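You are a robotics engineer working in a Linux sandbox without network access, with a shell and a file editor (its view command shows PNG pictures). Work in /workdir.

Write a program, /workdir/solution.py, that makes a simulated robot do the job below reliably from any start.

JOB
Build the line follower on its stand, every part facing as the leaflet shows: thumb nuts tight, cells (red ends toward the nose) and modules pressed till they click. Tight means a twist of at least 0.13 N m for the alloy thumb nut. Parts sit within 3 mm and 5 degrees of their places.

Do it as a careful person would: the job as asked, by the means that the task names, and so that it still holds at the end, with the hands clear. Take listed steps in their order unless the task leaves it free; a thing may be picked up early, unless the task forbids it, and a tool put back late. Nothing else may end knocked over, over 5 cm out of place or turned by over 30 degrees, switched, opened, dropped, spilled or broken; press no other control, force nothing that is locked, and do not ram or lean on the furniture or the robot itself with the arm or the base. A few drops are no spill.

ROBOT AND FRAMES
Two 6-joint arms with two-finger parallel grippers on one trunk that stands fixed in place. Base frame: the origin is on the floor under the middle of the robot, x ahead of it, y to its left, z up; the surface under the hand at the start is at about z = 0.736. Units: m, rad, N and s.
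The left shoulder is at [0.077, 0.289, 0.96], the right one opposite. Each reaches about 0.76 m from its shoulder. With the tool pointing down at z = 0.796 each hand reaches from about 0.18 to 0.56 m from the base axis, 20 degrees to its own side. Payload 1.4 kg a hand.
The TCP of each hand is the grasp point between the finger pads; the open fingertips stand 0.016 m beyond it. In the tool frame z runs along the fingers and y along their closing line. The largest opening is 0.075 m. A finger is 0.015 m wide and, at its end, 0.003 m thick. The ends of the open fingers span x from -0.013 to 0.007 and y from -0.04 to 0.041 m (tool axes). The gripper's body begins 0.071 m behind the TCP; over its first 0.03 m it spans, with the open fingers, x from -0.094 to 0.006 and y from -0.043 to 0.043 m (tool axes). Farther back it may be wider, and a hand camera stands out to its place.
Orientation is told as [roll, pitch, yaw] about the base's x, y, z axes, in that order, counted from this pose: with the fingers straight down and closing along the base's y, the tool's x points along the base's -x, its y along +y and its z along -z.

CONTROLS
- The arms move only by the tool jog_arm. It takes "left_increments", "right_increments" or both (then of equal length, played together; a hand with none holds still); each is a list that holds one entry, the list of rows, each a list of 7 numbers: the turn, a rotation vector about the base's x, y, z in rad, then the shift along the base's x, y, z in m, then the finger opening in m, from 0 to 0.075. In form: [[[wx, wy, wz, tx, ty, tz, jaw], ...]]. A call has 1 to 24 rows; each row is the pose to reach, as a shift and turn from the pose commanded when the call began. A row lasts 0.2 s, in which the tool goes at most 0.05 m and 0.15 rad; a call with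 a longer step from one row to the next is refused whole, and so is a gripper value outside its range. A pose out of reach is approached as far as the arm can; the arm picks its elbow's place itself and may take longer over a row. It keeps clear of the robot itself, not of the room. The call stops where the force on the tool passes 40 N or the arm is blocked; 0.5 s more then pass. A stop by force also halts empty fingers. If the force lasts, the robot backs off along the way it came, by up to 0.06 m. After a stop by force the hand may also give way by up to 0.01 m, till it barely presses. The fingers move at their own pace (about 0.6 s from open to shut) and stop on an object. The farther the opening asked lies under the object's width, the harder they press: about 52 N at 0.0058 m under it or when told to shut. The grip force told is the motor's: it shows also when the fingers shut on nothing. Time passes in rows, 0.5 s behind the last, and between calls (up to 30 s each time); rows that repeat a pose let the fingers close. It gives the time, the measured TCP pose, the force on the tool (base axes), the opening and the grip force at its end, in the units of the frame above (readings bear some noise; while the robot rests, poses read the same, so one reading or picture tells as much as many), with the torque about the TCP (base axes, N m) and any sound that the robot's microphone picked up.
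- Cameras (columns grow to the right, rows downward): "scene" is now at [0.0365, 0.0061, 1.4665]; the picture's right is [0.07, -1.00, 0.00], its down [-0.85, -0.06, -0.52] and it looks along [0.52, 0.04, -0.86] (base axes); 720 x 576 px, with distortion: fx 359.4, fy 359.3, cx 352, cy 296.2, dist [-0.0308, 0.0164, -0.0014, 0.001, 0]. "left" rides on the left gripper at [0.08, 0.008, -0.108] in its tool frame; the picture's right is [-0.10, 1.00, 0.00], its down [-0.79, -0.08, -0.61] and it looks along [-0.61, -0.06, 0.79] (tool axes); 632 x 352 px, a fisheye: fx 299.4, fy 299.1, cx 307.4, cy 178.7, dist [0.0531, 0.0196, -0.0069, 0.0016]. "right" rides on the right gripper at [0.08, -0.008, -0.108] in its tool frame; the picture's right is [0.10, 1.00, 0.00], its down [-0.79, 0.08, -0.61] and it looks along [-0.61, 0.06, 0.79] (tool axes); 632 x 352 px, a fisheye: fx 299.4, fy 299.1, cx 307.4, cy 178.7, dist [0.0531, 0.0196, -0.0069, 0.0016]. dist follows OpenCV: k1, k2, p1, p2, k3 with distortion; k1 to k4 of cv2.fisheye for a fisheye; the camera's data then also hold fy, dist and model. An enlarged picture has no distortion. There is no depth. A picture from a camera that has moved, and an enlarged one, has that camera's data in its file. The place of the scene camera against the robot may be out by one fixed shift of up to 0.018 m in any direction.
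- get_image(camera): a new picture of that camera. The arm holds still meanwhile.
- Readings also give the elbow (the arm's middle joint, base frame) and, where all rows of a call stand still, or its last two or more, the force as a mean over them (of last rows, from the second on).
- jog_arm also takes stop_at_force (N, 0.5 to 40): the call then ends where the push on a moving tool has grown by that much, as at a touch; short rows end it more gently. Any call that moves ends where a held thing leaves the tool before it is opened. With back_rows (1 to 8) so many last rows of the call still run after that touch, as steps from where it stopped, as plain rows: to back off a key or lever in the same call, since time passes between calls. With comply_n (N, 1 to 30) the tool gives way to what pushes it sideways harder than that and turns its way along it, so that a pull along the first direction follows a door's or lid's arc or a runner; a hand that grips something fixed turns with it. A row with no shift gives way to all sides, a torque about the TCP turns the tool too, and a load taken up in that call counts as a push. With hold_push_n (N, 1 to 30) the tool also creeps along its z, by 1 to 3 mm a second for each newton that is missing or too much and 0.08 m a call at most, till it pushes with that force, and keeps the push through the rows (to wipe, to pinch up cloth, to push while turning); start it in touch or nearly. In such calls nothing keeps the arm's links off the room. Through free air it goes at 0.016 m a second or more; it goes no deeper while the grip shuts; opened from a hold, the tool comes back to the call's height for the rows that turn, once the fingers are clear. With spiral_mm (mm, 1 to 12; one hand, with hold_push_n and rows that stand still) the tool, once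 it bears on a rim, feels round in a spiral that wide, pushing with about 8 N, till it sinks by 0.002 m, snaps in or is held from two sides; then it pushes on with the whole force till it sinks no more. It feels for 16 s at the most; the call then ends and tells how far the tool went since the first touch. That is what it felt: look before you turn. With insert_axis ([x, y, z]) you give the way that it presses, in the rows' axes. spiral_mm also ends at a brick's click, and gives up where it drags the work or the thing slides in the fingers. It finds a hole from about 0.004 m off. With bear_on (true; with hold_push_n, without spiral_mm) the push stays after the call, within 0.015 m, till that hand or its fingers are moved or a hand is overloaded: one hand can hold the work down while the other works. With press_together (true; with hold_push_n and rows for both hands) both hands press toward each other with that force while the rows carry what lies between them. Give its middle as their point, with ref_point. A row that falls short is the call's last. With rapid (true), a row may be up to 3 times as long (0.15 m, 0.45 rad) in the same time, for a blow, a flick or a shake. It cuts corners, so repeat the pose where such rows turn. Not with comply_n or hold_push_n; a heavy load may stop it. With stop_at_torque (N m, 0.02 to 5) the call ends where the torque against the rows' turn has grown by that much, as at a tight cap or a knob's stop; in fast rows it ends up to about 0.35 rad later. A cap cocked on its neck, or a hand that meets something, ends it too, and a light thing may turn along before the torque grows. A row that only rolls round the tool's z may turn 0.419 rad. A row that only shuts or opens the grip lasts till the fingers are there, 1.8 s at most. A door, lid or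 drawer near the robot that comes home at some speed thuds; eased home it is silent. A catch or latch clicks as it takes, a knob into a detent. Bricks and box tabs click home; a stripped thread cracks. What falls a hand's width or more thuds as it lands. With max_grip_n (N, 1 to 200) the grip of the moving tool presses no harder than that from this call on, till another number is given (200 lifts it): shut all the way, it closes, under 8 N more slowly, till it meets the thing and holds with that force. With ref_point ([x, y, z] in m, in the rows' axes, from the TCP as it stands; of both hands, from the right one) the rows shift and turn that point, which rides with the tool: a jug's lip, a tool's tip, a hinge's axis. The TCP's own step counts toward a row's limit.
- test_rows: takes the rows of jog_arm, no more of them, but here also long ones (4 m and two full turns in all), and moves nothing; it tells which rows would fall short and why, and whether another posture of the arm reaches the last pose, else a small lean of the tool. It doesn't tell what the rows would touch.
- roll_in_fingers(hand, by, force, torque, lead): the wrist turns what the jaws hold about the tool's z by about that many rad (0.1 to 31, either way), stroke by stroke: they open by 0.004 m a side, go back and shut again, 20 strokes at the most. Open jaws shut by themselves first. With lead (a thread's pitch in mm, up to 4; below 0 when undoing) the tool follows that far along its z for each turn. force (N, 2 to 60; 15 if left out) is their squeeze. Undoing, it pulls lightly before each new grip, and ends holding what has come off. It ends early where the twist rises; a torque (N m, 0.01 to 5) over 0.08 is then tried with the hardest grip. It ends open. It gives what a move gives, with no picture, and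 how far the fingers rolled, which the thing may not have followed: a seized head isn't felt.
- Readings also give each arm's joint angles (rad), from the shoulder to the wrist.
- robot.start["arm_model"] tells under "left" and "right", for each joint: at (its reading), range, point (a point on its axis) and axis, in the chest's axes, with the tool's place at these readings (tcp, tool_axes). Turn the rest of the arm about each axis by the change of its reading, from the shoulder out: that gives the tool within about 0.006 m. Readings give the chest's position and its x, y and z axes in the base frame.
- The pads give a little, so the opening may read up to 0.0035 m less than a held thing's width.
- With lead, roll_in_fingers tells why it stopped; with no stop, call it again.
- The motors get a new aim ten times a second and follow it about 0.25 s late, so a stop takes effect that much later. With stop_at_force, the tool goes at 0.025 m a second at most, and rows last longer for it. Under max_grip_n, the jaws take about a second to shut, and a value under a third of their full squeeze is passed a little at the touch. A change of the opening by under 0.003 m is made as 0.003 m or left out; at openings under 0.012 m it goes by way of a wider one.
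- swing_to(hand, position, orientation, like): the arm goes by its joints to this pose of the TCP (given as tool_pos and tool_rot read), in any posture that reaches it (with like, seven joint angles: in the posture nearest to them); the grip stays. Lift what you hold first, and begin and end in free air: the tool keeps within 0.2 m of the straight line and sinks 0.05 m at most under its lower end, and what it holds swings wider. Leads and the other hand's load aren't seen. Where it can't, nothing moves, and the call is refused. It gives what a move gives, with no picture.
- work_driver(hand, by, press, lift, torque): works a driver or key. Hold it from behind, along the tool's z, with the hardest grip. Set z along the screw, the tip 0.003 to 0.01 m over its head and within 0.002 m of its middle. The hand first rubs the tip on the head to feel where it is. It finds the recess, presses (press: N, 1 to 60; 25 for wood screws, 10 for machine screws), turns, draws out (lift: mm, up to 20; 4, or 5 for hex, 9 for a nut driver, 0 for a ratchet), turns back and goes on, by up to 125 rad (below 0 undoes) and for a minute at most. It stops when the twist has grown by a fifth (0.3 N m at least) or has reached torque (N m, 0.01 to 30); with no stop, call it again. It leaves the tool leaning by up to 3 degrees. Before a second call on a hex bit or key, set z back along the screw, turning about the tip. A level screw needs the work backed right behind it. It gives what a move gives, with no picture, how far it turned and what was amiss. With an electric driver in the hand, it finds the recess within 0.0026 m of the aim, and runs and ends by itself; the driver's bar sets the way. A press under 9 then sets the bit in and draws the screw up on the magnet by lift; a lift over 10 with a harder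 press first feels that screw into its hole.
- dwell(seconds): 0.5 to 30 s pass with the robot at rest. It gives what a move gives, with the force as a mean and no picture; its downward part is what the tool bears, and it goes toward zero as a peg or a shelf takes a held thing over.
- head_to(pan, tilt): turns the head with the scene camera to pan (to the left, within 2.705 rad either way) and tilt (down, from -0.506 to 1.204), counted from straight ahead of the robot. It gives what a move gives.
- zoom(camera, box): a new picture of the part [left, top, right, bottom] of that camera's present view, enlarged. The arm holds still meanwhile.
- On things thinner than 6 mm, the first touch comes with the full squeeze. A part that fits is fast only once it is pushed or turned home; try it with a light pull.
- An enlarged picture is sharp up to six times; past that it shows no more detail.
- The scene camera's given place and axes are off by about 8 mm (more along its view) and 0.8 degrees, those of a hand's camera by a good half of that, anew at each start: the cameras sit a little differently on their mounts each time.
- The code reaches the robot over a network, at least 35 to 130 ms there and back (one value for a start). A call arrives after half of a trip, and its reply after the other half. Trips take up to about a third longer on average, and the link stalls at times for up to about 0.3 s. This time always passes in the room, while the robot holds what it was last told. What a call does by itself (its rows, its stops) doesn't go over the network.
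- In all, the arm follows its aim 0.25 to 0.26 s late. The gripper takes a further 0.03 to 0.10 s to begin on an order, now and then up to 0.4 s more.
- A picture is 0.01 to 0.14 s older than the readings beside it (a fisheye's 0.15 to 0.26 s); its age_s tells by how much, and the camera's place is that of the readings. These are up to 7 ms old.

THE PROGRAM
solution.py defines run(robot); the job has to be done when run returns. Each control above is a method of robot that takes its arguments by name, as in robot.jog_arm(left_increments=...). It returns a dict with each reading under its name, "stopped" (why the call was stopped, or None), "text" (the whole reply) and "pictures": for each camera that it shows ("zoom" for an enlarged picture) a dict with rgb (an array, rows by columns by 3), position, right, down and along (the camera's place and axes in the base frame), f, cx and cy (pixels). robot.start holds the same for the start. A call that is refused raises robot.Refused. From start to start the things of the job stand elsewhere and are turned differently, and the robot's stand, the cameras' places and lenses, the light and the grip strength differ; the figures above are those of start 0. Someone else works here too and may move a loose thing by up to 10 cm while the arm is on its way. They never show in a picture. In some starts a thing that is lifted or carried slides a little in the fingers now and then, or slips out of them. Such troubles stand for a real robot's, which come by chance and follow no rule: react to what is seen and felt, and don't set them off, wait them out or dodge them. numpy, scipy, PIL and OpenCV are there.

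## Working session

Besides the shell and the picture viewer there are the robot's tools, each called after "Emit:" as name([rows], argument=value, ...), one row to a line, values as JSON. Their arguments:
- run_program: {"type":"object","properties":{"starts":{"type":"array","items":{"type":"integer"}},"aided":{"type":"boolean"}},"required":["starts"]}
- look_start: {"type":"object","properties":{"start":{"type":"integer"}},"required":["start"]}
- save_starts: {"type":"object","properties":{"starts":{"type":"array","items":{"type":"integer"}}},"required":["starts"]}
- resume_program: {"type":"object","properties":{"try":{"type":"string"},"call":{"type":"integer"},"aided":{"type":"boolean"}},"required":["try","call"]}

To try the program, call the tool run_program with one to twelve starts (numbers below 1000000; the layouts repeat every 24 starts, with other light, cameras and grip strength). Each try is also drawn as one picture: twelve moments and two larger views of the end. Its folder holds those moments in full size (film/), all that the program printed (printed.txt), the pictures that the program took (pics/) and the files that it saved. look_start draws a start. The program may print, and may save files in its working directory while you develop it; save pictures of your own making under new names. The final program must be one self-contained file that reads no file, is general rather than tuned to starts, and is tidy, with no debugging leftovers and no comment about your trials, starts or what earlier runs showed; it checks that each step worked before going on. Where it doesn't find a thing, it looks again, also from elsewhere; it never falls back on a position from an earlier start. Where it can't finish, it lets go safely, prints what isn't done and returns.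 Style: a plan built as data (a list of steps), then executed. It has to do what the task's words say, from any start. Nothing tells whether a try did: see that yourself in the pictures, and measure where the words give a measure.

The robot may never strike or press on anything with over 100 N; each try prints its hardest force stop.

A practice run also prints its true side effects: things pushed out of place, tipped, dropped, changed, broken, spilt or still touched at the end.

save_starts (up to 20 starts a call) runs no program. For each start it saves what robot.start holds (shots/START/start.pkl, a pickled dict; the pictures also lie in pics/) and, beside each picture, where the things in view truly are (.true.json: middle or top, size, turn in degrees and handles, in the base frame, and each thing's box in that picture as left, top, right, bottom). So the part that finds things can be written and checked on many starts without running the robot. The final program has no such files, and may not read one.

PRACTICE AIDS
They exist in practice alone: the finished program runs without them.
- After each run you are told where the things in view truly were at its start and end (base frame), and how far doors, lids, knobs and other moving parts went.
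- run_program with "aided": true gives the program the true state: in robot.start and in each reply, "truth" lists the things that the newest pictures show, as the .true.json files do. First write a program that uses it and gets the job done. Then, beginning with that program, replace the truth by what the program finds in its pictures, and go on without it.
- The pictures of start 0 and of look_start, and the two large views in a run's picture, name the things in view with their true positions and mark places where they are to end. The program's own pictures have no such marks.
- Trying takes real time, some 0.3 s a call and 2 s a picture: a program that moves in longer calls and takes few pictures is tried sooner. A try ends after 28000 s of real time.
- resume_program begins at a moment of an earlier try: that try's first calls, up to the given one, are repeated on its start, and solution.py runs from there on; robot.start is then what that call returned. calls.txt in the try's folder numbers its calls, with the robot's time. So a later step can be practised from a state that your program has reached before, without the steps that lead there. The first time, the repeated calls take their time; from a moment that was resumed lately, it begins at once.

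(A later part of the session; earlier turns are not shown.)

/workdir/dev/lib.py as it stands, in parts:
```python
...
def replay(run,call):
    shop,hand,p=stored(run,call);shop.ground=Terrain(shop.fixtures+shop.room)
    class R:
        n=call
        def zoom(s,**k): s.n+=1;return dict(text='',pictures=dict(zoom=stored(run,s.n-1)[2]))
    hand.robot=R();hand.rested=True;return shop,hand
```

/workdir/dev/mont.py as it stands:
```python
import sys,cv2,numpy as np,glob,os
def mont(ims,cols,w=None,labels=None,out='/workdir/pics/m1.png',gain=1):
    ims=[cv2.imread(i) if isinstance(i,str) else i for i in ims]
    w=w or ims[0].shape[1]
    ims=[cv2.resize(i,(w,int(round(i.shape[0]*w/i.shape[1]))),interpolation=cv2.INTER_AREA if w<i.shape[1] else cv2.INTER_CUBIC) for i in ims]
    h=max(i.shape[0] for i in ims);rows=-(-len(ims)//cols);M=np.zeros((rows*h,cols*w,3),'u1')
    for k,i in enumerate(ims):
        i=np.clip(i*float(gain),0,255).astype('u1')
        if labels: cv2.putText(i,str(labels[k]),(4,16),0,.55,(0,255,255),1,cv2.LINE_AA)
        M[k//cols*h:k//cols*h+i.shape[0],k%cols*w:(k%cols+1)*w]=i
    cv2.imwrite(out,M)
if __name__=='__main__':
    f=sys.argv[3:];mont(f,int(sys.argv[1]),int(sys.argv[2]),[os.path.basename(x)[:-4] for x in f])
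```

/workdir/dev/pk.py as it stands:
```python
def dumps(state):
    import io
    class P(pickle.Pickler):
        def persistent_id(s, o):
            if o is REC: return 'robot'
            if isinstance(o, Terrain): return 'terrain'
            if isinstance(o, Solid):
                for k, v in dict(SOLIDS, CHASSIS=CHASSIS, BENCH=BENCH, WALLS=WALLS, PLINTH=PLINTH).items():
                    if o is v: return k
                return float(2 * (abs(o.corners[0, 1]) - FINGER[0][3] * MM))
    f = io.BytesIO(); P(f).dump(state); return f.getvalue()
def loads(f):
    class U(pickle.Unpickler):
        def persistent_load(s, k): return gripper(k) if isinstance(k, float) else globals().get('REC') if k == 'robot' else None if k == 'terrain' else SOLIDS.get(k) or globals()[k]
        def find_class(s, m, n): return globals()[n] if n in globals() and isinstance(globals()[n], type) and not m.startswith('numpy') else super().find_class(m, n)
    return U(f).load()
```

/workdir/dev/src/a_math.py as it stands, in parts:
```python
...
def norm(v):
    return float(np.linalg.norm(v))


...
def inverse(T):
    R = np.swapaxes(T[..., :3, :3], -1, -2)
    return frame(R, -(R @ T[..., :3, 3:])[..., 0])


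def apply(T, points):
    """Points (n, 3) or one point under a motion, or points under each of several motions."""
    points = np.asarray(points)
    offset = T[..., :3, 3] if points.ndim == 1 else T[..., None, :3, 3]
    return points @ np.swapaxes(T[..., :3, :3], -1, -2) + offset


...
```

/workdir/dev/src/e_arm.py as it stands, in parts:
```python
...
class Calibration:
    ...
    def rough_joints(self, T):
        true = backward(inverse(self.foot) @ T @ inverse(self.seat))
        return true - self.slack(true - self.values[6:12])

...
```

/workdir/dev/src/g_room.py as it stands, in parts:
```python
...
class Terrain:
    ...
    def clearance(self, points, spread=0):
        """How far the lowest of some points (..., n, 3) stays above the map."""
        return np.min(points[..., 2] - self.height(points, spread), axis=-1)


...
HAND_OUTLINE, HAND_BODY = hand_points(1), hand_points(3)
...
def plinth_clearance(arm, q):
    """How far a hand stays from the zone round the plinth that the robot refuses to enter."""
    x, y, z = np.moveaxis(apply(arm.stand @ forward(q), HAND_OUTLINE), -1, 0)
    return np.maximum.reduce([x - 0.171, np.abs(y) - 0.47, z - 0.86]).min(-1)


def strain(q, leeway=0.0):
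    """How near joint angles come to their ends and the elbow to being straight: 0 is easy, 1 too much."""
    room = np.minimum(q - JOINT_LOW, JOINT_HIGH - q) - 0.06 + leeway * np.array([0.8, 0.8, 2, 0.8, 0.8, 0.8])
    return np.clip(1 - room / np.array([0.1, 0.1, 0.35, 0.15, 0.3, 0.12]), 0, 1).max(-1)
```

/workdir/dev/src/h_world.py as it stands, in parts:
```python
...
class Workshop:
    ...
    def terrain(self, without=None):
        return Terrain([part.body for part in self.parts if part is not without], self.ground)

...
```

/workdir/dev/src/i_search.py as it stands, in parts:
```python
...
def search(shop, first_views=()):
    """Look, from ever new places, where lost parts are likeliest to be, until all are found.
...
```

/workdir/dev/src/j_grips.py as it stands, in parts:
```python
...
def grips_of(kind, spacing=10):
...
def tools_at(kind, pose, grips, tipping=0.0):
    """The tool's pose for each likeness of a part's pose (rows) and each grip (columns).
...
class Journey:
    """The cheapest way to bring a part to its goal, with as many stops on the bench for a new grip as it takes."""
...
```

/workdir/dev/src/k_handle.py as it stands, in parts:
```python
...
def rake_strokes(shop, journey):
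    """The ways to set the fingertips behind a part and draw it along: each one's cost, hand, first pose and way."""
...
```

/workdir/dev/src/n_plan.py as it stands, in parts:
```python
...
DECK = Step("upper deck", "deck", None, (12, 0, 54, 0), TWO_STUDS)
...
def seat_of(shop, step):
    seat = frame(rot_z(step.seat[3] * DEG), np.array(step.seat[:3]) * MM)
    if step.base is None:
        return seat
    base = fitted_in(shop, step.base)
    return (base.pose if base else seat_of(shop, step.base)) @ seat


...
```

```bash
cd /workdir/dev; cat > h1.py <<'E'
import glob,re,numpy as np
rows=[]
for f in sorted(glob.glob('/workdir/runs/0[4-6]*/log.txt')):
    run=f.split('/')[-2]
    if int(run[:3])<44: continue
    L=open(f).read().splitlines();st=None
    for i,l in enumerate(L):
        m=re.search(r'\] start (.*?) ([\d.]+|inf) (left|right) width ([\d.]+).*along \[(.*?)\] tip',l)
        if m: st=(m.group(1),float(m.group(4)),np.array(m.group(5).split(),float))
        m=re.search(r'settled \[(.*?)\]',l)
        if m and st and i+1<len(L):
            d=np.array(m.group(1).split(),float)
            nxt=' '.join(L[i+1:i+8])
            out='noround' if 'do not get round' in L[i+1] else 'MISS' if 'have missed' in ' '.join(L[i+1:i+3]) else 'slip' if ('slipped' in nxt or 'does not show' in nxt) else 'ok'
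            rows.append((run,l.split()[0],st[0],st[1],d[5],-d[3:]@st[2],np.linalg.norm(d[3:]),out))
print(len(rows))
z=np.array([r[4] for r in rows]);print(np.histogram(z,[-9,-2,-1,0,1,1.5,2,2.5,3,4,20]))
for r in rows:
    if r[4]>1.5 or r[7]!='ok': print(*[round(x,1) if isinstance(x,float) else x for x in r])
E
python h1.py
```

```text
1571
(array([ 14,  44, 717, 655,  57,  41,   9,   6,   5,  19]), array([-9. , -2. , -1. ,  0. ,  1. ,  1.5,  2. ,  2.5,  3. ,  4. , 20. ]))
044_start31 [359 thumb nut 17.8 4.7 3.3 4.7 noround
044_start31 [368 thumb nut 17.8 6.6 4.2 7.0 noround
044_start31 [377 thumb nut 17.8 5.4 3.5 5.7 noround
044_start31 [389 thumb nut 17.8 6.2 3.8 6.4 noround
044_start31 [398 thumb nut 17.8 8.3 2.9 10.4 noround
044_start31 [576 driver 28.0 -0.0 1.2 8.2 noround
044_start32 [333 cell 18.0 12.1 12.1 13.2 noround
044_start32 [347 cell 18.0 9.0 9.1 9.9 noround
044_start32 [361 cell 18.0 12.1 11.7 12.3 noround
044_start32 [375 cell 18.0 10.5 10.9 11.3 noround
044_start32 [386 deck 48.7 1.7 0.5 2.4 ok
044_start32 [826 buzzer 16.0 5.6 6.1 7.2 noround
044_start32 [838 buzzer 16.0 8.1 5.0 8.2 noround
044_start32 [847 buzzer 16.0 8.8 5.3 9.6 noround
044_start32 [857 buzzer 16.0 7.3 4.2 8.0 noround
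046_start31 [356 deck 48.7 1.7 1.3 1.7 ok
046_start31 [692 driver 28.0 1.8 1.5 1.9 ok
046_start32 [431 cell 18.0 -0.2 -0.2 0.4 slip
046_start32 [493 deck 48.7 1.7 0.5 2.2 ok
046_start32 [867 driver 28.0 1.8 1.8 2.0 ok
046_start32 [894 controller 18.0 2.8 1.2 3.5 ok
046_start47 [418 thumb nut 17.8 0.9 -0.1 1.7 MISS
047_start48 [334 deck 48.7 2.0 -0.6 4.7 noround
047_start48 [343 deck 48.7 2.1 0.6 3.0 ok
047_start49 [46 drive unit 8.0 2.5 1.8 2.7 ok
047_start49 [797 range sensor 45.0 4.8 4.8 5.5 noround
047_start50 [204 clamp bar 18.0 1.8 1.6 1.9 ok
047_start50 [723 thumb nut 17.8 -0.4 -0.5 0.8 MISS
047_start50 [873 thumb nut 17.8 -0.8 -0.7 0.9 MISS
047_start51 [54 drive unit 8.0 24.4 12.9 24.8 noround
047_start51 [61 drive unit 8.0 27.2 15.9 28.1 noround
047_start51 [70 drive unit 60.0 3.0 2.3 3.0 ok
047_start51 [114 drive unit 60.0 -0.3 0.3 1.1 slip
047_start51 [357 deck 48.7 2.0 1.9 2.0 ok
047_start51 [653 range sensor 12.9 -3.8 -3.3 4.3 noround
047_start53 [91 drive unit 8.0 0.0 0.0 0.2 slip
047_start57 [63 line sensor 16.0 3.7 2.7 3.7 ok
047_start57 [75 drive unit 8.0 -0.4 -0.4 0.5 slip
047_start61 [57 drive unit 8.0 19.6 10.5 19.9 noround
047_start61 [281 cell 18.0 8.9 8.5 9.4 noround
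047_start61 [490 thumb nut 17.8 5.4 5.4 5.6 noround
047_start65 [130 drive unit 8.0 21.6 13.6 22.1 noround
047_start65 [230 drive unit 8.0 25.0 12.6 25.5 noround
047_start65 [915 range sensor 12.9 4.3 4.1 4.9 noround
048_start50 [271 cell 18.0 2.0 1.8 2.2 ok
048_start50 [564 range sensor 45.0 1.6 -0.0 2.2 ok
048_start53 [461 thumb nut 17.8 -0.1 -0.0 1.0 MISS
048_start60 [292 deck 48.7 0.9 -0.1 2.3 slip
048_start66 [393 deck 48.7 0.8 0.8 0.8 slip
048_start68 [368 cell 18.0 0.1 -0.3 0.8 MISS
048_start68 [377 cell 18.0 0.4 0.5 0.8 MISS
048_start68 [1057 buzzer 16.0 8.7 6.9 10.2 noround
048_start69 [369 deck 48.7 1.7 0.9 1.9 ok
048_start70 [351 deck 48.7 1.5 1.0 1.8 ok
049_start53 [504 driver 20.0 2.4 2.3 2.4 ok
049_start63 [283 deck 48.7 1.8 -1.5 4.8 noround
049_start63 [310 deck 48.7 0.8 1.0 1.6 slip
049_start66 [64 drive unit 8.0 1.6 1.6 1.8 ok
049_start66 [94 drive unit 8.0 -0.1 -0.1 0.4 slip
049_start67 [320 deck 48.7 1.6 -1.0 3.5 ok
049_start68 [740 driver 28.0 3.9 3.3 5.0 noround
049_start79 [502 thumb nut 17.8 1.5 0.4 3.9 ok
049_start80 [111 clamp bar 18.0 0.4 -0.0 1.1 slip
049_start80 [328 deck 48.7 1.5 -0.1 2.6 ok
049_start80 [500 thumb nut 17.8 1.8 2.4 2.7 ok
049_start80 [804 controller 18.0 1.9 0.4 2.9 ok
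049_start85 [629 driver 20.0 2.1 1.4 2.8 ok
049_start86 [79 drive unit 8.0 0.6 0.6 1.3 slip
049_start95 [48 drive unit 8.0 0.1 0.1 0.3 slip
049_start95 [372 deck 48.7 2.0 1.4 2.1 ok
050_start72 [44 line sensor 16.0 2.7 1.3 3.5 ok
050_start73 [71 drive unit 8.0 -1.5 0.9 4.2 noround
050_start73 [263 cell 18.0 -0.2 0.2 1.8 slip
050_start78 [350 deck 48.7 1.8 0.2 2.8 ok
050_start82 [149 clamp bar 18.0 1.9 1.9 1.9 ok
050_start82 [327 cell 18.0 3.3 2.8 3.4 ok
050_start82 [397 deck 48.7 1.6 1.8 1.9 ok
050_start82 [642 controller 46.0 2.4 1.4 2.8 ok
050_start83 [76 drive unit 60.0 -0.5 -0.5 0.6 slip
050_start84 [293 cell 18.0 2.2 2.0 2.6 ok
050_start84 [696 controller 18.0 1.8 1.7 1.9 ok
050_start84 [767 line sensor 16.0 2.2 2.0 2.5 ok
050_start88 [65 drive unit 60.0 2.9 2.5 2.9 ok
050_start88 [678 driver 28.0 3.3 2.2 3.6 ok
050_start89 [116 drive unit 8.0 1.6 0.4 4.3 noround
050_start93 [356 deck 48.7 1.8 1.1 1.9 ok
050_start93 [670 controller 18.0 1.9 1.9 2.4 ok
050_start94 [111 drive unit 60.0 -0.1 0.1 0.2 slip
054_start126 [628 driver 20.0 0.3 0.8 4.5 noround
055_start102 [451 thumb nut 17.8 -0.2 -0.2 1.2 MISS
055_start102 [458 thumb nut 17.8 0.2 -0.1 0.7 MISS
056_start102 [448 thumb nut 17.8 -0.4 -0.6 0.7 MISS
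056_start102 [460 thumb nut 17.8 -0.4 -0.3 0.4 MISS
056_start102 [473 thumb nut 17.8 0.4 1.0 4.4 noround
058_start102 [487 thumb nut 17.8 -0.6 -0.1 1.0 MISS
059_start102 [517 thumb nut 17.8 0.2 -0.2 0.6 MISS
060_start15 [432 deck 48.7 1.7 -1.1 4.5 noround
060_start15 [441 deck 48.7 1.5 0.5 1.8 ok
060_start15 [794 controller 18.0 -0.8 1.5 5.5 noround
060_start39 [753 line sensor 24.0 1.7 1.5 1.8 ok
060_start7 [500 deck 48.7 1.9 0.8 2.7 ok
060_start7 [526 thumb nut 17.8 2.0 1.1 2.8 ok
066_start10 [46 line sensor 24.0 1.6 1.2 1.9 ok
066_start10 [398 deck 48.7 1.7 1.7 1.7 ok
066_start12 [300 deck 48.7 0.7 -0.1 1.4 slip
066_start13 [643 driver 20.0 2.5 1.7 3.1 ok
066_start13 [666 controller 38.0 2.5 1.5 2.7 MISS
066_start22 [160 clamp bar 18.0 1.6 1.5 1.7 ok
066_start22 [208 thumb nut 17.8 2.4 2.5 2.6 ok
066_start22 [446 deck 48.7 1.8 1.4 1.9 ok
066_start22 [469 thumb nut 17.8 1.9 -0.3 3.3 ok
066_start23 [217 clamp bar 18.0 1.8 1.9 2.6 ok
066_start23 [738 driver 28.0 1.8 1.7 2.3 ok
066_start8 [669 controller 18.0 1.9 0.0 4.1 noround
066_start8 [681 controller 18.0 3.1 1.9 3.5 MISS
066_start9 [279 cell 18.0 1.7 1.8 1.9 ok
```

```bash
cd /workdir/dev; cat > h2.py <<'E'
import glob,re,numpy as np
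for f in sorted(glob.glob('/workdir/runs/0[4-6]*/log.txt')):
    run=f.split('/')[-2]
    if int(run[:3])<47: continue
    L=open(f).read().splitlines()
    for i,l in enumerate(L):
        m=re.search(r'TROUBLE the (.*) is no longer',l)
        if m:
            j=i-1
            while 'study' in L[j] or 'strips' in L[j]: j-=1
            s=L[j+1];mm=re.search(r'study \[(.*?)\] (.*)',s)
            if not mm: continue
            p=np.array(mm.group(1).split(),float);F=eval(mm.group(2))
            k=next((k for k in range(i,len(L)) if 'found off by' in L[k]),None)
            d=None
            if k:
                kk=k-1
                while 'study' not in L[kk]: kk-=1
                d=np.linalg.norm(np.array(re.search(r'study \[(.*?)\]',L[kk]).group(1).split(),float)-p).round()
            print(run,s.split()[0],m.group(1),p.round(),F[:2],'moved',d)
E
python h2.py
```

```text
047_start50 [797 thumb nut [ 10. 118.  10.] [('thum', 131, 362, 265, 0.45), ('thum', 138, 311, 242, 0.45)] moved 2.0
047_start50 [903 thumb nut [  9. 119.   8.] [('thum', 15, 91, 233, 0.33), ('thum', 41, -357, 252, 0.07)] moved 403.0
047_start57 [52 line sensor [ 76. 100.   7.] [('line', 0, -711, 366, 0.0), ('line', 0, -711, 366, 0.0)] moved 93.0
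047_start58 [116 drive unit [ -90. -210.    9.] [('driv', 16, 2978, 2605, 0.36), ('driv', 16, 2978, 2605, 0.36)] moved 4.0
047_start58 [124 drive unit [ -87. -208.    9.] [('driv', 16, 3064, 2611, 0.38), ('driv', 16, 3064, 2611, 0.38)] moved 0.0
047_start58 [458 thumb nut [143.  17.  22.] [('thum', 76, -107, 180, 0.2), ('thum', 16, -257, 243, 0.17)] moved None
047_start59 [72 line sensor [133.  91.   7.] [('line', 0, -342, 138, 0.0), ('line', 0, -342, 138, 0.0)] moved 358.0
047_start61 [775 line sensor [ 172. -211.   -4.] [('line', 81, 3, 252, 0.61), ('line', 81, 3, 252, 0.61)] moved None
047_start61 [784 line sensor [ 171. -213.   -4.] [('line', 82, -11, 242, 0.69), ('line', 81, -11, 242, 0.67)] moved None
047_start61 [797 line sensor [ 171. -213.   -4.] [('line', 81, 0, 253, 0.61), ('line', 81, -1, 254, 0.63)] moved None
047_start61 [806 line sensor [ 171. -213.   -4.] [('line', 82, -12, 242, 0.68), ('line', 82, -12, 242, 0.68)] moved None
048_start50 [399 thumb nut [141.   8.  29.] [('thum', 87, -88, 187, 0.52), ('thum', 72, -132, 110, 0.08)] moved 273.0
048_start53 [485 thumb nut [ 102. -202.   -3.] [('thum', 43, 406, 279, 0.08), ('thum', 90, -63, 278, 0.86)] moved 242.0
048_start53 [490 thumb nut [ 102. -204.   -3.] [('thum', 43, 619, 288, 0.11), ('thum', 90, -89, 273, 0.89)] moved 242.0
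048_start53 [495 thumb nut [ 102. -205.   -3.] [('thum', 43, 442, 283, 0.07), ('thum', 90, -62, 278, 0.86)] moved 242.0
048_start58 [491 thumb nut [-337.    7.   36.] [('thum', 94, -197, 183, 0.4), ('thum', 94, -197, 183, 0.4)] moved 402.0
048_start58 [510 thumb nut [  -4. -213.   -6.] [('thum', 44, -132, 270, 0.38), ('thum', 2, -252, 264, 0.06)] moved 59.0
048_start66 [324 cell [-464.  -73.    1.] [('cell', 7, 1268, 713, 0.18), ('cell', 7, -2438, 985, 0.0)] moved 68.0
048_start67 [688 driver [ 170. -209.   -3.] [('driv', 0, -1300, 576, 0.0), ('driv', 0, -1300, 576, 0.0)] moved 86.0
048_start68 [383 cell [ 2. 16. 48.] [('cell', 8, -235, 726, 0.42), ('cell', 2, -151, 731, 0.33)] moved 320.0
048_start69 [681 range sensor [ 215. -164.   -4.] [('rang', 99, 313, 740, 0.05), ('rang', 89, -257, 805, 0.51)] moved 1.0
049_start67 [462 thumb nut [251. 138.   6.] [('thum', 179, -208, 248, 0.35), ('thum', 0, -329, 258, 0.05)] moved 31.0
049_start79 [515 thumb nut [  20. -191.   -3.] [('thum', 43, 96, 252, 0.01), ('thum', 89, -187, 279, 0.14)] moved 85.0
049_start85 [697 range sensor [ 197. -173.   -4.] [('rang', 90, -2808, 1184, 0.0), ('rang', 90, -2808, 1184, 0.0)] moved 70.0
049_start86 [279 cell [-209.  -71.    9.] [('cell', 5, 1657, 772, 0.85), ('cell', 10, -324, 927, 0.13)] moved 38.0
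049_start95 [628 buzzer [  20. -210.   -3.] [('buzz', 0, -664, 298, 0.0), ('buzz', 0, -664, 298, 0.0)] moved 94.0
050_start72 [132 thumb nut [  92. -208.   -6.] [('thum', 179, -116, 129, 0.16), ('thum', 0, -232, 257, 0.03)] moved 96.0
050_start72 [713 range sensor [-77.   1.  42.] [('rang', 20, -312, 779, 0.25), ('rang', 4, -1127, 576, 0.21)] moved 232.0
050_start84 [507 thumb nut [  18. -199.   -6.] [('thum', 0, -89, 280, 0.69), ('thum', 0, -145, 275, 0.13)] moved 13.0
050_start84 [642 driver [ 169. -210.   -3.] [('driv', 0, -1488, 579, 0.0), ('driv', 0, -1488, 579, 0.0)] moved 77.0
050_start93 [691 range sensor [ 215. -164.   -4.] [('rang', 99, 296, 806, 0.07), ('rang', 89, -93, 783, 0.59)] moved 1.0
054_start102 [228 cell [ -64. -126.    9.] [('cell', 8, -2120, 965, 0.04), ('cell', 8, -2120, 965, 0.04)] moved 260.0
054_start150 [309 cell [-199.   95.    9.] [('cell', 7, -2557, 1037, 0.0), ('cell', 7, -2557, 1037, 0.0)] moved 85.0
055_start102 [431 thumb nut [72.  0. 74.] [('thum', 0, -186, 248, 0.22), ('thum', 0, -186, 248, 0.22)] moved 114.0
055_start102 [463 thumb nut [-45.  -6.  77.] [('thum', 10, -222, 280, 0.6), ('thum', 29, -241, 259, 0.21)] moved 139.0
055_start102 [494 thumb nut [ 171. -213.   -3.] [('thum', 43, 482, 284, 0.09), ('thum', 90, -69, 273, 0.64)] moved None
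055_start102 [499 thumb nut [ 167. -217.   -3.] [('thum', 43, 492, 284, 0.12), ('thum', 90, -25, 275, 0.6)] moved None
055_start102 [504 thumb nut [ 165. -219.   -3.] [('thum', 43, 457, 285, 0.08), ('thum', 90, -93, 273, 0.64)] moved None
055_start102 [509 thumb nut [ 169. -218.   -3.] [('thum', 43, 500, 283, 0.11), ('thum', 90, -20, 275, 0.6)] moved None
056_start102 [431 thumb nut [72.  0. 74.] [] moved 205.0
056_start102 [441 thumb nut [14.  0. 72.] [('thum', 55, -186, 200, 0.5), ('thum', 122, -162, 187, 0.48)] moved 175.0
056_start102 [477 thumb nut [-42. 151.  14.] [('thum', 37, -125, 202, 0.46), ('thum', 138, -111, 198, 0.42)] moved None
056_start102 [535 thumb nut [-41. 149.  11.] [] moved None
057_start102 [431 thumb nut [72.  0. 74.] [] moved 24.0
058_start102 [431 thumb nut [72.  0. 74.] [] moved 24.0
058_start102 [494 thumb nut [93. -3. 62.] [('thum', 121, -224, 250, 0.41), ('thum', 121, -224, 250, 0.41)] moved None
058_start102 [550 thumb nut [95. -8. 57.] [('thum', 57, -499, 304, 0.46), ('thum', 125, -495, 297, 0.4)] moved None
059_start102 [522 thumb nut [ 165. -219.   -3.] [('thum', 179, -52, 224, 0.42), ('thum', 0, -59, 223, 0.38)] moved 26.0
060_start15 [713 buzzer [  18. -211.   -3.] [('buzz', 0, -484, 281, 0.0), ('buzz', 0, -484, 281, 0.0)] moved 87.0
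060_start15 [842 range sensor [ 170. -142.    1.] [('rang', 122, 899, 1169, 0.24), ('rang', 116, 565, 1188, 0.48)] moved 1.0
060_start15 [849 range sensor [ 170. -144.    1.] [('rang', 103, 861, 1195, 0.27), ('rang', 115, 635, 1187, 0.42)] moved 0.0
060_start39 [39 thumb nut [50. 90.  6.] [] moved 52.0
060_start7 [539 thumb nut [  19. -189.   -3.] [] moved 4.0
066_start13 [671 controller [466.  56.  -6.] [('cont', 177, -1694, 803, 0.0), ('cont', 177, -1694, 803, 0.0)] moved 353.0
066_start13 [688 controller [588.  39.   1.] [('cont', 177, 182, 426, 0.19), ('cont', 178, -149, 466, 0.12)] moved 445.0
066_start13 [701 controller [588.  38.   5.] [('cont', 177, 315, 415, 0.37), ('cont', 178, -118, 516, 0.06)] moved 444.0
066_start14 [548 range sensor [  21. -221.   -4.] [('rang', 99, 1058, 908, 0.18), ('rang', 90, 119, 809, 0.62)] moved 1.0
066_start14 [553 range sensor [  22. -219.   -4.] [('rang', 99, 1045, 897, 0.08), ('rang', 90, 127, 805, 0.65)] moved 1.0
066_start22 [238 thumb nut [115.  -2.  67.] [('thum', 1, -447, 256, 0.38), ('thum', 1, -447, 256, 0.38)] moved 83.0
066_start23 [204 clamp bar [  20. -207.   -9.] [('clam', 0, -2838, 1057, 0.0), ('clam', 0, -2838, 1057, 0.0)] moved 77.0
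066_start8 [709 controller [ 172. -191.   -6.] [('cont', 89, 119, 475, 0.2), ('cont', 177, 57, 825, 0.44)] moved 148.0
066_start8 [719 controller [ 172. -188.   -6.] [('cont', 177, 795, 832, 0.41), ('cont', 177, 795, 832, 0.41)] moved 148.0
```

```bash
cd /workdir/dev; cat > h3.py <<'E'
from lib import *
shop,hand=replay('066_start12',320)
part=[p for p in shop.parts if p.kind=='deck'][0]
print(part.pose, part.middle)
for h in shop.hands:
    print(h.hand,'foot',h.calibration.foot[:3,3], 'deck in arm',apply(inverse(h.calibration.foot),part.middle), (inverse(h.calibration.foot)@part.pose)[:3,0], len(h.mishaps))
J=Journey(shop,part,seat_of(shop,DECK))
g=grips_of('deck',2.5)
tools=tools_at('deck',part.pose,g)[0]
for h in shop.hands:
    for k in range(len(tools)-10,len(tools)):
        q=h.calibration.rough_joints(tools[k])
        print(h.hand,k,q,strain(q),plinth_clearance(h,q),J.terrain.clearance(apply(tools[k],HAND_BODY),7))
print(list(rake_strokes(shop,J)))
E
python h3.py; ./L 066_start23 200 | awk '/=== STEP 2/,/=== STEP 3/' | grep -v nudge | head -70
```

```text
[[ 0.703 -0.711  0.006 -0.147]
 [ 0.711  0.703  0.002 -0.275]
 [-0.006  0.003  1.    -0.012]
 [ 0.     0.     0.     1.   ]] [-0.147 -0.275 -0.007]
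left foot [-0.205 -0.408  0.213] deck in arm [ 0.138 -0.042 -0.221] [ 0.794 -0.608 -0.008] 2
right foot [ 0.393 -0.517  0.218] deck in arm [ 0.175  0.565 -0.225] [ 0.794 -0.608  0.002] 1
left 2284 [-0.117  0.179  1.179  0.217 -0.057 -1.068] 0.5406343454714007 -0.018734605516129155 -0.04463014474100123
left 2285 [-0.16   0.137  1.205  0.19  -0.133 -1.11 ] 0.6142454215561117 -0.02642452363797565 -0.05246184664682943
left 2286 [-0.247  0.096  1.239  0.168 -0.216 -1.193] 0.7119431524069739 -0.03490263729721044 -0.06116595268527386
left 2287 [-0.343  0.07   1.265  0.155 -0.304 -1.284] 0.7851423163049208 -0.040147164166941945 -0.07050457202847206
left 2288 [-0.445  0.062  1.281  0.153 -0.396 -1.384] 0.830639677814775 -0.04379029185399405 -0.08055730509708546
left 2289 [-0.528  0.072  1.287  0.153 -0.488 -1.467] 0.8488651343274417 -0.05104219581666547 -0.09091345998948283
left 2290 [-0.634  0.102  1.282  0.175 -0.578 -1.582] 0.8356540044238872 -0.06380986559158108 -0.10163642528257498
left 2291 [-0.739  0.152  1.266  0.213 -0.663 -1.708] 0.7875154275893288 -0.0671876635207426 -0.11283714545596603
left 2292 [-0.839  0.22   1.236  0.267 -0.739 -1.843] 0.7039985981941148 -0.06949166585929784 -0.12428027666935532
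left 2293 [-0.931  0.305  1.195  0.338 -0.803 -1.985] 1.0 -0.07461507473738682 -0.13595406626099527
right 2284 [ 1.223  1.518 -1.327  1.495 -0.026  0.299] 1.0 -0.0041084841290995044 -0.04463014474100123
right 2285 [ 1.227  1.512 -1.327  1.42   0.001  0.302] 1.0 -0.012660626038336953 -0.05246184664682943
right 2286 [ 1.236  1.507 -1.327  1.343  0.029  0.307] 1.0 -0.02185591071810722 -0.06116595268527386
right 2287 [ 1.245  1.507 -1.327  1.263  0.059  0.309] 1.0 -0.026538230857341943 -0.07050457202847206
right 2288 [ 1.254  1.51  -1.327  1.179  0.09   0.31 ] 1.0 -0.024084585477037818 -0.08055730509708546
right 2289 [ 1.262  1.293 -0.866  0.855  0.12   0.306] 0.646453235192737 -0.037645672683875864 -0.09091345998948283
right 2290 [ 1.272  1.173 -0.594  0.624  0.152  0.301] 0.0 -0.04348270140947311 -0.10163642528257498
right 2291 [ 1.282  1.097 -0.401  0.428  0.184  0.293] 0.0 -0.0466722727672719 -0.11283714545596603
right 2292 [ 1.293  1.045 -0.248  0.245  0.216  0.283] 0.0 -0.04901203593731307 -0.12428027666935532
right 2293 [ 1.304  1.012 -0.12   0.068  0.248  0.269] 0.0 -0.05086485608185373 -0.13595406626099527
[]
[103 211s] === STEP 2 clamp bar
[103 211s] start clamp bar 4.61 left width 18.0 34.0 skew 0.0 along [-0. 0.34 -0.94] tip [-0. -28.77 2.19] 1
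[104 216s] travel left 15 to [-397.8 -52.2 64.71] miss [0.68 0.8 0.44 -3.8 2.04 5.48] None
[105 216s] look 0.61 269 [0.05 -0.2 0.02 -1.17 0.01 -0.12]
[106 216s] study [-394. -20. 15.] [('clam', 0, 1346, 1026, 0.83), ('clam', 0, 1346, 1026, 0.83)]
[106 216s] found off by [-0.96 0.07 -0.1 -0.04 -1.41 2.84]
[107 219s] at grip [0.14 -0.19 0.18 0.03 -0.2 0.18]
[107 219s] settled [0.14 -0.19 0.18 0.03 -0.2 0.18] [0.2 -1.44 2.28]
[108 220s] gripped 16.9 of 18.0 52.9
[110 221s] look 0.53 104 [-0.09 -0.08 -0.02 0.47 0.11 -0.45]
[110 221s] held 0.8 [-0.2 -0.22 0.11 -0.23 0.37 0.07]
[110 221s] stop 1.84 True [114. -0. 51.8] tilt 0.0 along [0. 0.34 -0.94] 34.0
[111 226s] travel left 15 to [115.36 -36.87 97.26] miss [-0.41 -0.22 -0.07 1.03 -2.42 -1.85] None
[112 226s] look 0.82 653 [-0.14 -0.12 -0.05 -1.18 0.93 -0.42]
[112 226s] held 0.81 [-0.04 0.08 -0.16 -0.08 -0.19 -0.02]
[114 228s] look 0.75 421 [0.11 0.01 -0.03 -0.02 -0.08 0.17]
[114 228s] held 0.76 [0.13 0.04 0.2 0.09 0.2 0.02]
[114 228s] line up [0.28 0.29 0.19 -0.64 0.34 -0.65] [0.19 0.19 0.12 -0.87 0.78 -0.33]
[114 228s] lined [0.19 0.19 0.12 -0.87 0.78 -0.33]
[115 230s] dipped [-0.46 -0.13 -0.19 1.14 1.16 18.26] gate 17.2 [-3.33 -4.5 2.46]
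[116 230s] look 0.76 413 [0. -0. -0.01 0.02 -0.03 0.07]
[116 230s] held 0.79 [0.03 -0.21 -0.02 -0.01 -0.01 0.02]
[116 230s] seen [-0.28 -0.16 -0.18 1.03 1.01 18.33]
[118 234s] look 0.71 407 [0.04 0.02 -0.03 0.31 -0.12 0.23]
[118 234s] held 0.72 [-0.02 -0.07 0.04 -0.01 0. -0.01]
[118 234s] rubbed [0.54 -0.58 -0.38 3.05 3.24 19.18]
[120 239s] look 0.72 398 [-0.03 0. -0.01 0.1 -0.13 -0.46]
[120 239s] held 0.74 [0.01 -0.39 -0.01 -0.02 -0.01 -0.01]
[120 239s] rubbed [1.14 -0.47 -0.7 2.24 3.61 18.55]
[121 239s] look 0.71 396 [-0. 0. 0. 0.02 -0.01 -0.01]
[121 239s] held 0.75 [-0. 0. -0. -0.01 -0. 0.02]
[121 239s] line up [-1.13 0.46 0.69 -1.43 -0.86 1.94] [-0.75 0.31 0.46 -2.99 -2.06 0.97]
[128 248s] lined [-0.67 0.03 0.49 -0.3 -0.86 0.6]
[129 249s] dipped [0.98 -0.02 -0.74 0.77 3.07 18.28] gate 17.2 [-1.6 -1.82 2.69]
[130 249s] look 0.75 408 [-0.03 -0.06 0.02 0.15 -0.15 -0.01]
[130 249s] held 0.79 [0.03 -0.04 -0.03 -0.01 -0.02 0.01]
[130 249s] seen [0.95 -0.09 -0.7 0.83 2.77 18.32]
[132 254s] look 0.74 396 [0.03 -0.07 0. -0.04 0.08 0.55]
[132 254s] held 0.79 [0.02 -0. 0.02 0. 0.02 -0.]
[132 254s] rubbed [0.53 -0.29 -0.31 0.22 3.25 18.87]
[134 258s] look 0.75 402 [-0.01 0.05 0.01 -0.05 -0.14 -0.13]
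[134 258s] held 0.77 [-0.08 -1. 0.01 -0.06 -0.02 -0.01]
[134 258s] rubbed [1.46 -0.26 -0.25 0.25 2.81 18.73]
[136 260s] look 0.78 432 [0.03 0.05 0. -0.06 0.12 -0.21]
[136 260s] held 0.81 [0.18 0.07 -0.08 -0.03 -0.04 0.03]
[136 260s] line up [-0.22 0.56 0.46 0.23 2.12 2.3] [-0.15 0.38 0.31 -0.32 2.78 1.15]
[144 270s] lined [-0.63 0.35 0.69 -0.59 -0.92 0.01]
[145 271s] dipped [0.81 -0.41 -1.04 0.61 0.63 18.38] gate 17.2 [-5.95 -6.27 1.65]
[146 271s] look 0.75 407 [0. 0.07 0.07 0.29 0.29 -0.47]
[146 271s] held 0.82 [-0.02 -0.18 0.03 -0.01 0.01 -0.]
[146 271s] seen [0.95 -0.27 -1.02 0.68 0.76 17.84]
[148 275s] look 0.74 401 [-0.04 -0.13 -0.04 -0.14 -0.45 0.51]
[148 275s] held 0.81 [-0.06 -0.03 0.04 0.03 0.02 -0.02]
[148 275s] rubbed [0.66 -0.41 -0.33 1.51 4.6 18.43]
[150 280s] look 0.76 403 [0.03 0.02 -0.02 -0.13 0.16 0.19]
[150 280s] held 0.8 [0. -0.3 -0.01 -0.02 0.01 -0.01]
[150 280s] rubbed [1.07 -0.43 -0.39 0.57 4.31 18.43]
[153 283s] look 0.71 388 [0.07 0.1 -0.07 -0.13 0.17 -0.38]
[153 283s] held 0.72 [0.12 -0.11 -0. -0.03 0.01 -0.02]
[153 283s] line up [-1.27 1.26 0.27 -2.66 -2.35 -2.47] [-0.85 0.84 0.18 -3.68 -3.11 -1.24]
[161 293s] lined [-0.48 0.37 -0.04 -2.15 -3.26 -3.71]
[162 294s] dipped [-0.09 0.13 0.08 0.79 2.99 18.41] gate 17.2 [-2.53 -3.58 -0.04]
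[163 294s] look 0.76 407 [-0.12 -0.1 0.01 0.07 -0.25 -0.07]
[163 294s] held 0.83 [-0.02 -0.21 -0.02 -0.01 -0.03 0.05]
[163 294s] seen [0.03 0.01 0.12 0.99 2.86 18.49]
[165 299s] look 0.77 400 [0.01 -0.03 -0.01 0.17 -0.1 0.06]
[165 299s] held 0.82 [-0.08 -0.09 0.05 0.01 0.03 -0.02]
[165 299s] rubbed [0.67 -0.32 -0.22 -0.63 3.93 19.06]
[167 303s] look 0.76 395 [0.04 0.02 -0.04 0.08 -0.04 0.25]
[167 303s] held 0.8 [0.01 -0.91 -0.01 -0.04 -0.02 -0.01]
```

```bash
cd /workdir/dev; cat src/l_fit.py; ./L 066_start22 200 | awk '/=== STEP 3/,/=== STEP 4/' | grep -v nudge | head -60
```

```text
# ----------------------------------------------------------------------------
# Fitting a held part to its seat
# ----------------------------------------------------------------------------

ABOVE_GATE = 3.2 * MM
PRESSES = (19, 26, 31, 35, 37)
PRESSED_AT = {"range sensor": (3.9, 0, 30), "driver": (0, -3, 11)}
FEELING = np.array([(0, 0), (1.2, 0), (-1.2, 0), (0, 0.6), (0, -0.6), (2.2, 0)]) * MM


@dataclass(frozen=True)
class Gate:
    """A narrow place on a part's way down (mm and degrees): how high above the seat it is, how far
    the part may be off there along x and y and turned about each axis, how far aside it is best led,
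    how far below it the part has surely passed, by how much the part seems farther off than it is,
    how much of a benefit of the doubt its height gets after each vain try, and on which side a wall guides it."""
    height: float
    play: tuple
    turns: tuple
    aside: tuple = (0, 0)
    through: float = 1.8
    beyond: float = 0.5
    benefit: float = 0.0
    wall: tuple = (0, 0)

    def gauge(self, slant):
        """What counts is how far a part is from the slanted line along which it will be dipped."""
        skew = np.eye(6)
        skew[3:5, 5] = -slant[:2]
        return skew / np.r_[np.radians(self.turns), np.multiply([*self.play, 2.0], MM)][:, None]


def height_over(hand, goal):
    middle = hand.held.solid.middle
    return apply(hand.load, middle)[2] - apply(goal, middle)[2]


def watch(shop, hand):
    """Look at the held part near its seat, where there is no room to make up for a big slide."""
    hold = hand.hold
    inspect(shop, hand)
    slide = difference(hand.hold, hold)
    if norm(slide[:3]) > 6 * DEG or norm(slide[3:]) > 4 * MM:
        raise Trouble(f"the {hand.held.kind} has slid in the fingers")


def line_up(shop, hand, target, point, gauge):
    """Bring the held part to a pose: roughly at first, and finely once the camera has seen it close by."""
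    for _ in range(3):
        hand.settle(target @ inverse(hand.hold), point, gauge / 3, 2)
        watch(shop, hand)
        miss = twist_of(target @ inverse(hand.load), point)
        say('  line up', fmt(miss), gauge @ miss)  #D
        if norm(miss[3:]) < 5 * MM:
            break
    hand.settle(target @ inverse(hand.hold), point, gauge, 8)
    say('  lined  ', gauge @ twist_of(target @ inverse(hand.load), point))  #D


def rub(hand, target, point, gate, width):
    """Let a part that bears lightly on a rim wander round a pose below it, so that it can drop in."""
    angles = np.arange(1, 15) * np.pi / 3.5
    sizes = width * np.minimum(1, np.linspace(4, 0.5, len(angles)))
    twists = [np.r_[0, 0, 0.5 * gate.turns[2] * DEG * np.sin(1.5 * angle), MM * np.cos(angle), MM * np.sin(angle), 0]
              for angle in angles]
    path = [hand.joints(motion(size * twist, point) @ target @ inverse(hand.hold))
            for size, twist in zip(sizes, twists)]
    hand.send(hand.aims_along(hand.q, [*path, hand.joints(target @ inverse(hand.hold))])[0])


def pass_gates(shop, hand, goal, gates, floor=0.0):
    """Lead the held part through the last of some gates, and through the others whenever it is above them.

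    It is dipped in by the shoulder alone: with all other joints at rest its way is known best.
    """
    *upper, gate = gates
    sight = unit((apply(hand.load, hand.held.solid.middle) - hand.camera[:3, 3]) * [1, 1, 0])
    way = shift(*(gate.aside + gate.beyond * sight[:2]) * MM) @ goal
    height, ready = gate.height * MM, gate.height * MM + ABOVE_GATE
    point = apply(way, hand.held.solid.middle * [1, 1, 0]) + height * UP
    depth = min(height - floor + 0.5 * MM, 4.5 * MM)
    mark = height - min(0.4 * depth, gate.through * MM)

    def passed():
        astray = norm(twist_of(hand.load @ inverse(way), point)[3:5])
        return height_over(hand, goal) < mark and astray < 5.5 * MM

    for toward, across in FEELING:
        if not passed() and height_over(hand, goal) < ready - 2 * MM:
            hand.follow(hand.line(shift(z=ready + MM - height_over(hand, goal)) @ hand.pose, 0.002))
        if upper and height_over(hand, goal) > ready + 2.5 * MM:
            pass_gates(shop, hand, goal, upper, ready)
        if passed():
            return
        swing = hand.calibration.jacobian(hand.q, point)[3:, 1]
        offset = toward * sight + across * np.cross(UP, sight)
        start = shift(*(offset + height * UP + ABOVE_GATE * swing / swing[2])) @ way
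        if height_over(hand, start) > 2.5 * MM:
            hand.approach(start @ inverse(hand.hold))
        line_up(shop, hand, start, point, gate.gauge(swing / swing[2]))
        fall = height_over(hand, goal) - height
        dipped = [hand.q + np.eye(6)[1] * sink / -swing[2] for sink in fall + depth * np.array([0, 0.45, 1, 1])]
        hand.send(list(hand.aim_for(np.array(dipped), np.eye(6)[1])))
        say('  dipped', fmt(difference(hand.load, goal)), 'gate', gate.height, hand.force)  #D
        if height_over(hand, goal) > height - 0.75 * depth:
            watch(shop, hand)
            say('  seen  ', fmt(difference(hand.load, goal)))  #D
        for width in (1.5, 3):
            if not passed():
                rub(hand, shift(*np.multiply(gate.wall, width * MM), height - depth) @ way, point, gate, width)
                watch(shop, hand)
                say('  rubbed', fmt(difference(hand.load, goal)))  #D
        mark += gate.benefit * MM
    if not passed():
        raise Trouble(f"the {hand.held.kind} does not go into its seat")


def press(hand, point, force):
    hand.bear_down(point, force * np.array([0.3, 0.6, 0.85, 1, 1, 1, 1, 0.6, 0.25, 0]))


def press_home(shop, hand, goal, gates):
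    """Press harder and harder until the part clicks, and then once more, as its seat may have a second catch."""
    for force in PRESSES:
        clicked = hand.clicks
        press(hand, apply(hand.load, hand.held.solid.middle), force)
        say('  pressed', force, hand.clicks, fmt(difference(hand.load, goal)), hand.force)  #D
        if clicked:
            return
        if not hand.clicks:
            inspect(shop, hand)
            miss = difference(hand.load, goal)
            say('  seen  ', fmt(miss))  #D
            if norm(miss[3:5]) > 1.1 * MM or norm(miss[:3]) > 4 * DEG:
                hand.follow(hand.line(shift(z=gates[-1].height * MM + ABOVE_GATE - miss[5]) @ hand.pose, 0.002))
                pass_gates(shop, hand, goal, gates)


def prodding_pose(shop, part, point):
    """The hand and the pose, as upright as may be, in which the fingertips stand on a point of a part."""
    azimuths = (0, np.pi) if part.kind == "range sensor" else np.arange(12) * np.pi / 6
    turns = np.array([rot_z(azimuth) @ rot_y(lean * DEG) @ rot_x(cant * DEG) @ TOOL_DOWN
                      for azimuth in azimuths for lean in range(-30, 31, 10) for cant in (-12, 0, 12)])
    tools, terrain = frame(turns, point - turns @ TIP), shop.terrain(part)
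    grips = Grips(tools, *np.outer([PROD, 0, PROD], np.ones(len(tools))))
    askew = 20 * tools[:, 2, 1] ** 2 - Terrain([part.body]).clearance(apply(tools, opened(FINGERTIPS, PROD)), 2) / MM
    costs = {hand: holds(hand, tools[None], grips, terrain, care=12)[0][0] + askew + (hand is not shop.working)
             for hand in shop.hands}
    hand = min(costs, key=lambda hand: costs[hand].min())
    if not np.isfinite(costs[hand].min()):
        raise Trouble(f"the {part.kind} cannot be pressed from above")
    return hand, tools[costs[hand].argmin()]


def press_from_above(shop, part, goal):
    """Where the pads slide before a part clicks, the fingertips are set on top of it; gives the hand that did it."""
    spot = np.array(PRESSED_AT.get(part.kind, (0, 0, 10))) * MM
    hand, tool = prodding_pose(shop, part, apply(goal, spot))
    hand.jaw, hand.clicks = PROD, 0
    shop.travel(hand, hand.joints(shift(z=HOVER + 0.01) @ tool))
    guesses = [shift(z=height * MM) @ goal for height in (2, 7)]
    if not locate(shop, hand, part, guesses, goal) or norm((part.middle - apply(goal, part.solid.middle))[:2]) > 3 * MM:
        raise Trouble(f"the {part.kind} does not lie in the mouth of its seat")
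    point = apply(part.pose, spot)
    tool = shift(*(point - apply(tool, TIP))) @ tool
    tool = shift(z=-Terrain([part.body]).clearance(apply(tool, opened(FINGERTIPS, PROD)))) @ tool
    hand.approach(shift(z=3 * MM) @ tool)
    hand.settle(shift(z=3 * MM) @ tool, point, np.diag(1 / np.r_[0.05, 0.05, 0.05, MM, MM, 2 * MM]))
    hand.approach(shift(z=-MM) @ tool)
    for force in PRESSES:
        clicked = hand.clicks
        press(hand, point, force)
        say('  prodded', force, hand.clicks, fmt(difference(hand.pose, tool)), hand.force)  #D
        if clicked:
            break
    withdraw(hand)
    if not hand.clicks:
        raise Trouble(f"the {part.kind} does not click")
    return hand


def bed_down(shop, hand, goal, gates):
    """Rub a part down that hangs a little above its seat; if that lifts it out, it is led in again.

    It may be let go only when it is nearer to its seat than to its last gate, as it could still be resting on that.
    """
    for width in (1.5, 3, 1.5):
        if height_over(hand, goal) > 1.5 * MM:
            rub(hand, shift(z=-1.5 * MM) @ goal, apply(goal, hand.held.solid.middle), gates[-1], width)
            inspect(shop, hand)
            say('  bedded', fmt(difference(hand.load, goal)), hand.force)  #D
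            pass_gates(shop, hand, goal, gates)
    if height_over(hand, goal) > gates[-1].height * MM / 2:
        raise Trouble(f"the {hand.held.kind} does not go all the way down")


def insert(shop, hand, goal, gates):
    """Lead the held part down through its gates until it rests."""
    margin = 0.014 + 2 * np.sqrt(hand.calibration.doubt(hand.joints(goal @ inverse(hand.hold)))[5, 5])
    above = shift(*gates[0].aside * np.full(2, MM), gates[0].height * MM + margin) @ goal
    shop.travel(hand, hand.joints(above @ inverse(hand.hold)))
    inspect(shop, hand, 0.2)
    hand.clicks = 0
    pass_gates(shop, hand, goal, gates)
    if height_over(hand, goal) > 1.5 * MM:
        hand.approach(shift(z=-0.5 * MM) @ goal @ inverse(hand.hold))
    say('  down', fmt(difference(hand.load, goal)), hand.force)  #D
[200 399s] === STEP 3 nut on the clamp bar
[200 399s] start thumb nut 2.73 right width 17.8 33.8 skew 0.0 along [-0.09 -0.33 -0.94] tip [-0.69 -2.56 3.14] 1
[201 404s] travel right 10 to [-59.73 -196.32 34.75] miss [-0.03 0.11 -0.14 0.42 0.13 -1.45] None
[202 404s] look 0.78 197 [0.37 0.12 0.12 -0.36 -0.73 1.54]
[203 404s] study [-60.88 -199.17 -5.98] [('thum', 0, 502, 255, 0.85), ('thum', 0, 502, 255, 0.85), ('thum', 0, 502, 255, 0.85), ('thum', 0, 502, 255, 0.85)]
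[203 404s] found off by [0.01 -0. -0.05 2. -0.07 0.13]
[204 408s] at grip [0.2 0.22 -0. -0.64 0.5 2.1]
[208 413s] settled [0.15 -0. -0.22 -0.67 0.82 2.4] [1.5 -3.3 2.31]
[209 414s] gripped 15.6 of 17.8 57.8
[211 415s] look 0.86 85 [-0.02 0.13 -0.12 -0.22 1.2 0.38]
[211 415s] held 0.86 [0.04 -0.09 0. 1.62 0.16 0.06]
[211 415s] stop 0.77 True [114. 0. 60.8] tilt 0.0 along [0.3 0.17 -0.94] 33.8
[212 420s] travel right 14 to [110.51 -1.71 96.81] miss [-0.24 -0.69 0.32 0.5 0.4 -4.66] None
[213 420s] look 0.69 454 [0.38 -0.16 -0.04 -0.58 -0.49 -0.38]
[213 420s] held 0.94 [-0. -0.12 -0. -0.01 0.04 -0.02]
[215 422s] look 0.68 608 [-0.08 0.28 0.14 -0.26 0.49 -1.7]
[215 422s] held 0.91 [0.04 0.31 0.02 0.05 -0.07 0.03]
[215 422s] line up [0.59 -0.08 -0.15 1.1 2.39 5.9] [0.29 -0.04 -0.05 3.4 1.58 2.95]
[218 425s] look 0.69 611 [-0.1 0.19 0.02 0.19 0.04 -0.08]
[218 425s] held 0.91 [-0.01 0.04 0. 0. -0. -0.]
[218 425s] line up [-0.53 -0.34 1.23 0.82 -0.19 0.63] [-0.26 -0.17 0.41 1.63 -0.64 0.31]
[226 435s] lined [-0.65 -0.1 1.47 -0.68 0.16 0.43]
[227 437s] dipped [0.55 -0.23 -4.4 0.58 -1.51 1.47] gate 6.5 [4.68 -7.73 0.43]
[227 437s] down [0.55 -0.23 -4.4 0.58 -1.51 1.47] [4.68 -7.73 0.43]
[230 439s] look 0.61 536 [0.06 0.04 -0.05 0.05 0.55 -0.51]
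[230 439s] located thumb nut 0.24 [0.88 -0.15 -4.34 1.14 -2.6 1.48]
[231 442s] travel right 5 to [52.31 -56.98 100.18] miss [0.23 0.09 0.69 -5.6 -1.88 1.68] None
[232 442s] look 0.66 704 [-0.22 -0.35 0.03 -0.47 1.06 1.38]
[232 442s] located thumb nut 0.25 [1.07 -0.13 -4.41 0.73 -1.62 1.71]
[233 445s] travel right 6 to [107.3 -48.19 135.76] miss [0.31 0.23 -0.07 2.06 1.9 0.7] None
[234 445s] look 0.62 803 [-0.06 0.05 0.15 0.24 0.2 -0.43]
[234 445s] located thumb nut 0.23 [0.38 -0.44 -4.39 0.19 -1.46 1.54]
[234 445s] TROUBLE the thumb nut does not sit right
[234 445s] start thumb nut 2.63 right width 17.8 33.8 skew 0.0 along [0.26 0.23 -0.94] tip [0. -2.65 3.14] 1
[235 449s] travel right 6 to [112.95 -2.27 109.62] miss [0.2 -0.25 0.14 0.51 1.35 0.39] None
[236 449s] look 0.79 736 [-0.01 -0.12 -0.11 0.51 -0.09 0.38]
[237 449s] look 0.61 510 [0.06 -0.08 -0.11 -0.31 -0.31 -0.35]
[237 449s] located thumb nut 0.23 [-0.08 -0.13 0.01 0.39 0.6 -0.2]
[238 449s] study [114.55 -1.57 67.07] [('thum', 1, -447, 256, 0.38), ('thum', 1, -447, 256, 0.38), ('thum', 177, -322, 255, 0.32)]
[239 449s] study [114.55 -1.57 67.07] [('thum', 2, -441, 256, 0.41), ('thum', 2, -441, 256, 0.41), ('thum', 178, -424, 251, 0.34)]
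[240 449s] study [173.98 13.19 7.] [('thum', 89, 519, 231, 0.96), ('thum', 89, 519, 231, 0.96), ('thum', 0, 444, 279, 0.61), ('thum', 90, 446, 233, 0.58)]
[240 449s] TROUBLE the thumb nut is no longer where it was
[240 449s] start thumb nut 7.41 right width 17.8 33.8 skew 0.0 along [-0.75 0.2 -0.64] tip [0.28 -1.05 5.26] 43
[241 471s] travel right 9 to [184.77 6.94 47.71] miss [-0.19 0.28 -0.31 1.83 0.71 0.09] None
[242 471s] look 0.69 425 [-0.05 -0.09 0.04 -0.89 -0.36 -0.08]
[243 471s] study [172.31 12.99 8.75] [('thum', 89, 133, 272, 0.9), ('thum', 89, 133, 272, 0.9), ('thum', 89, 136, 272, 0.9), ('thum', 89, 134, 280, 0.69)]
[243 471s] found off by [-0. -0.01 0.5 1.76 -0.08 -0.]
[244 475s] at grip [0.33 -0.02 0.29 -1.09 0.12 0.93]
[245 476s] settled [-0.07 -0.25 -0.13 -0.3 -0.06 0.26] [0.23 -0.63 -0.9]
[246 477s] gripped 15.6 of 17.8 57.9
[248 478s] look 0.62 503 [-0.12 0.14 -0.01 -2.03 0.46 -0.77]
[248 478s] held 0.91 [0.01 0.35 -0.01 -0.76 0.01 -0.05]
[248 478s] stop 8.65 False [-59.8 -199.88 -4.97] tilt 12.0 along [0.41 0.23 -0.88] 33.8
[249 484s] travel right 14 to [-62.91 -204.03 23.36] miss [-0.22 -0.15 -0.23 2.14 -1.13 -5.08] None
[250 484s] look 0.93 285 [-0.03 0.02 0.02 -0.33 -0.18 -0.13]
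[250 484s] held 1.0 [-0. -0.27 0.01 -0.11 -0.01 0.02]
[251 486s] put down [0.38 0.65 -0.04 -1.71 0.95 1.48] [4.81 -2.61 1.9]
[253 488s] start thumb nut 2.77 right width 17.8 33.8 skew 0.0 along [0.3 0.17 -0.94] tip [0.69 -2.56 3.14] 43
[254 491s] travel right 6 to [-62.77 -201.22 32.94] miss [-0.17 -0.55 0.02 1.12 -0.83 -3.26] None
[255 491s] look 0.7 287 [-0.02 -0.08 -0.21 1.26 2.34 -0.26]
```

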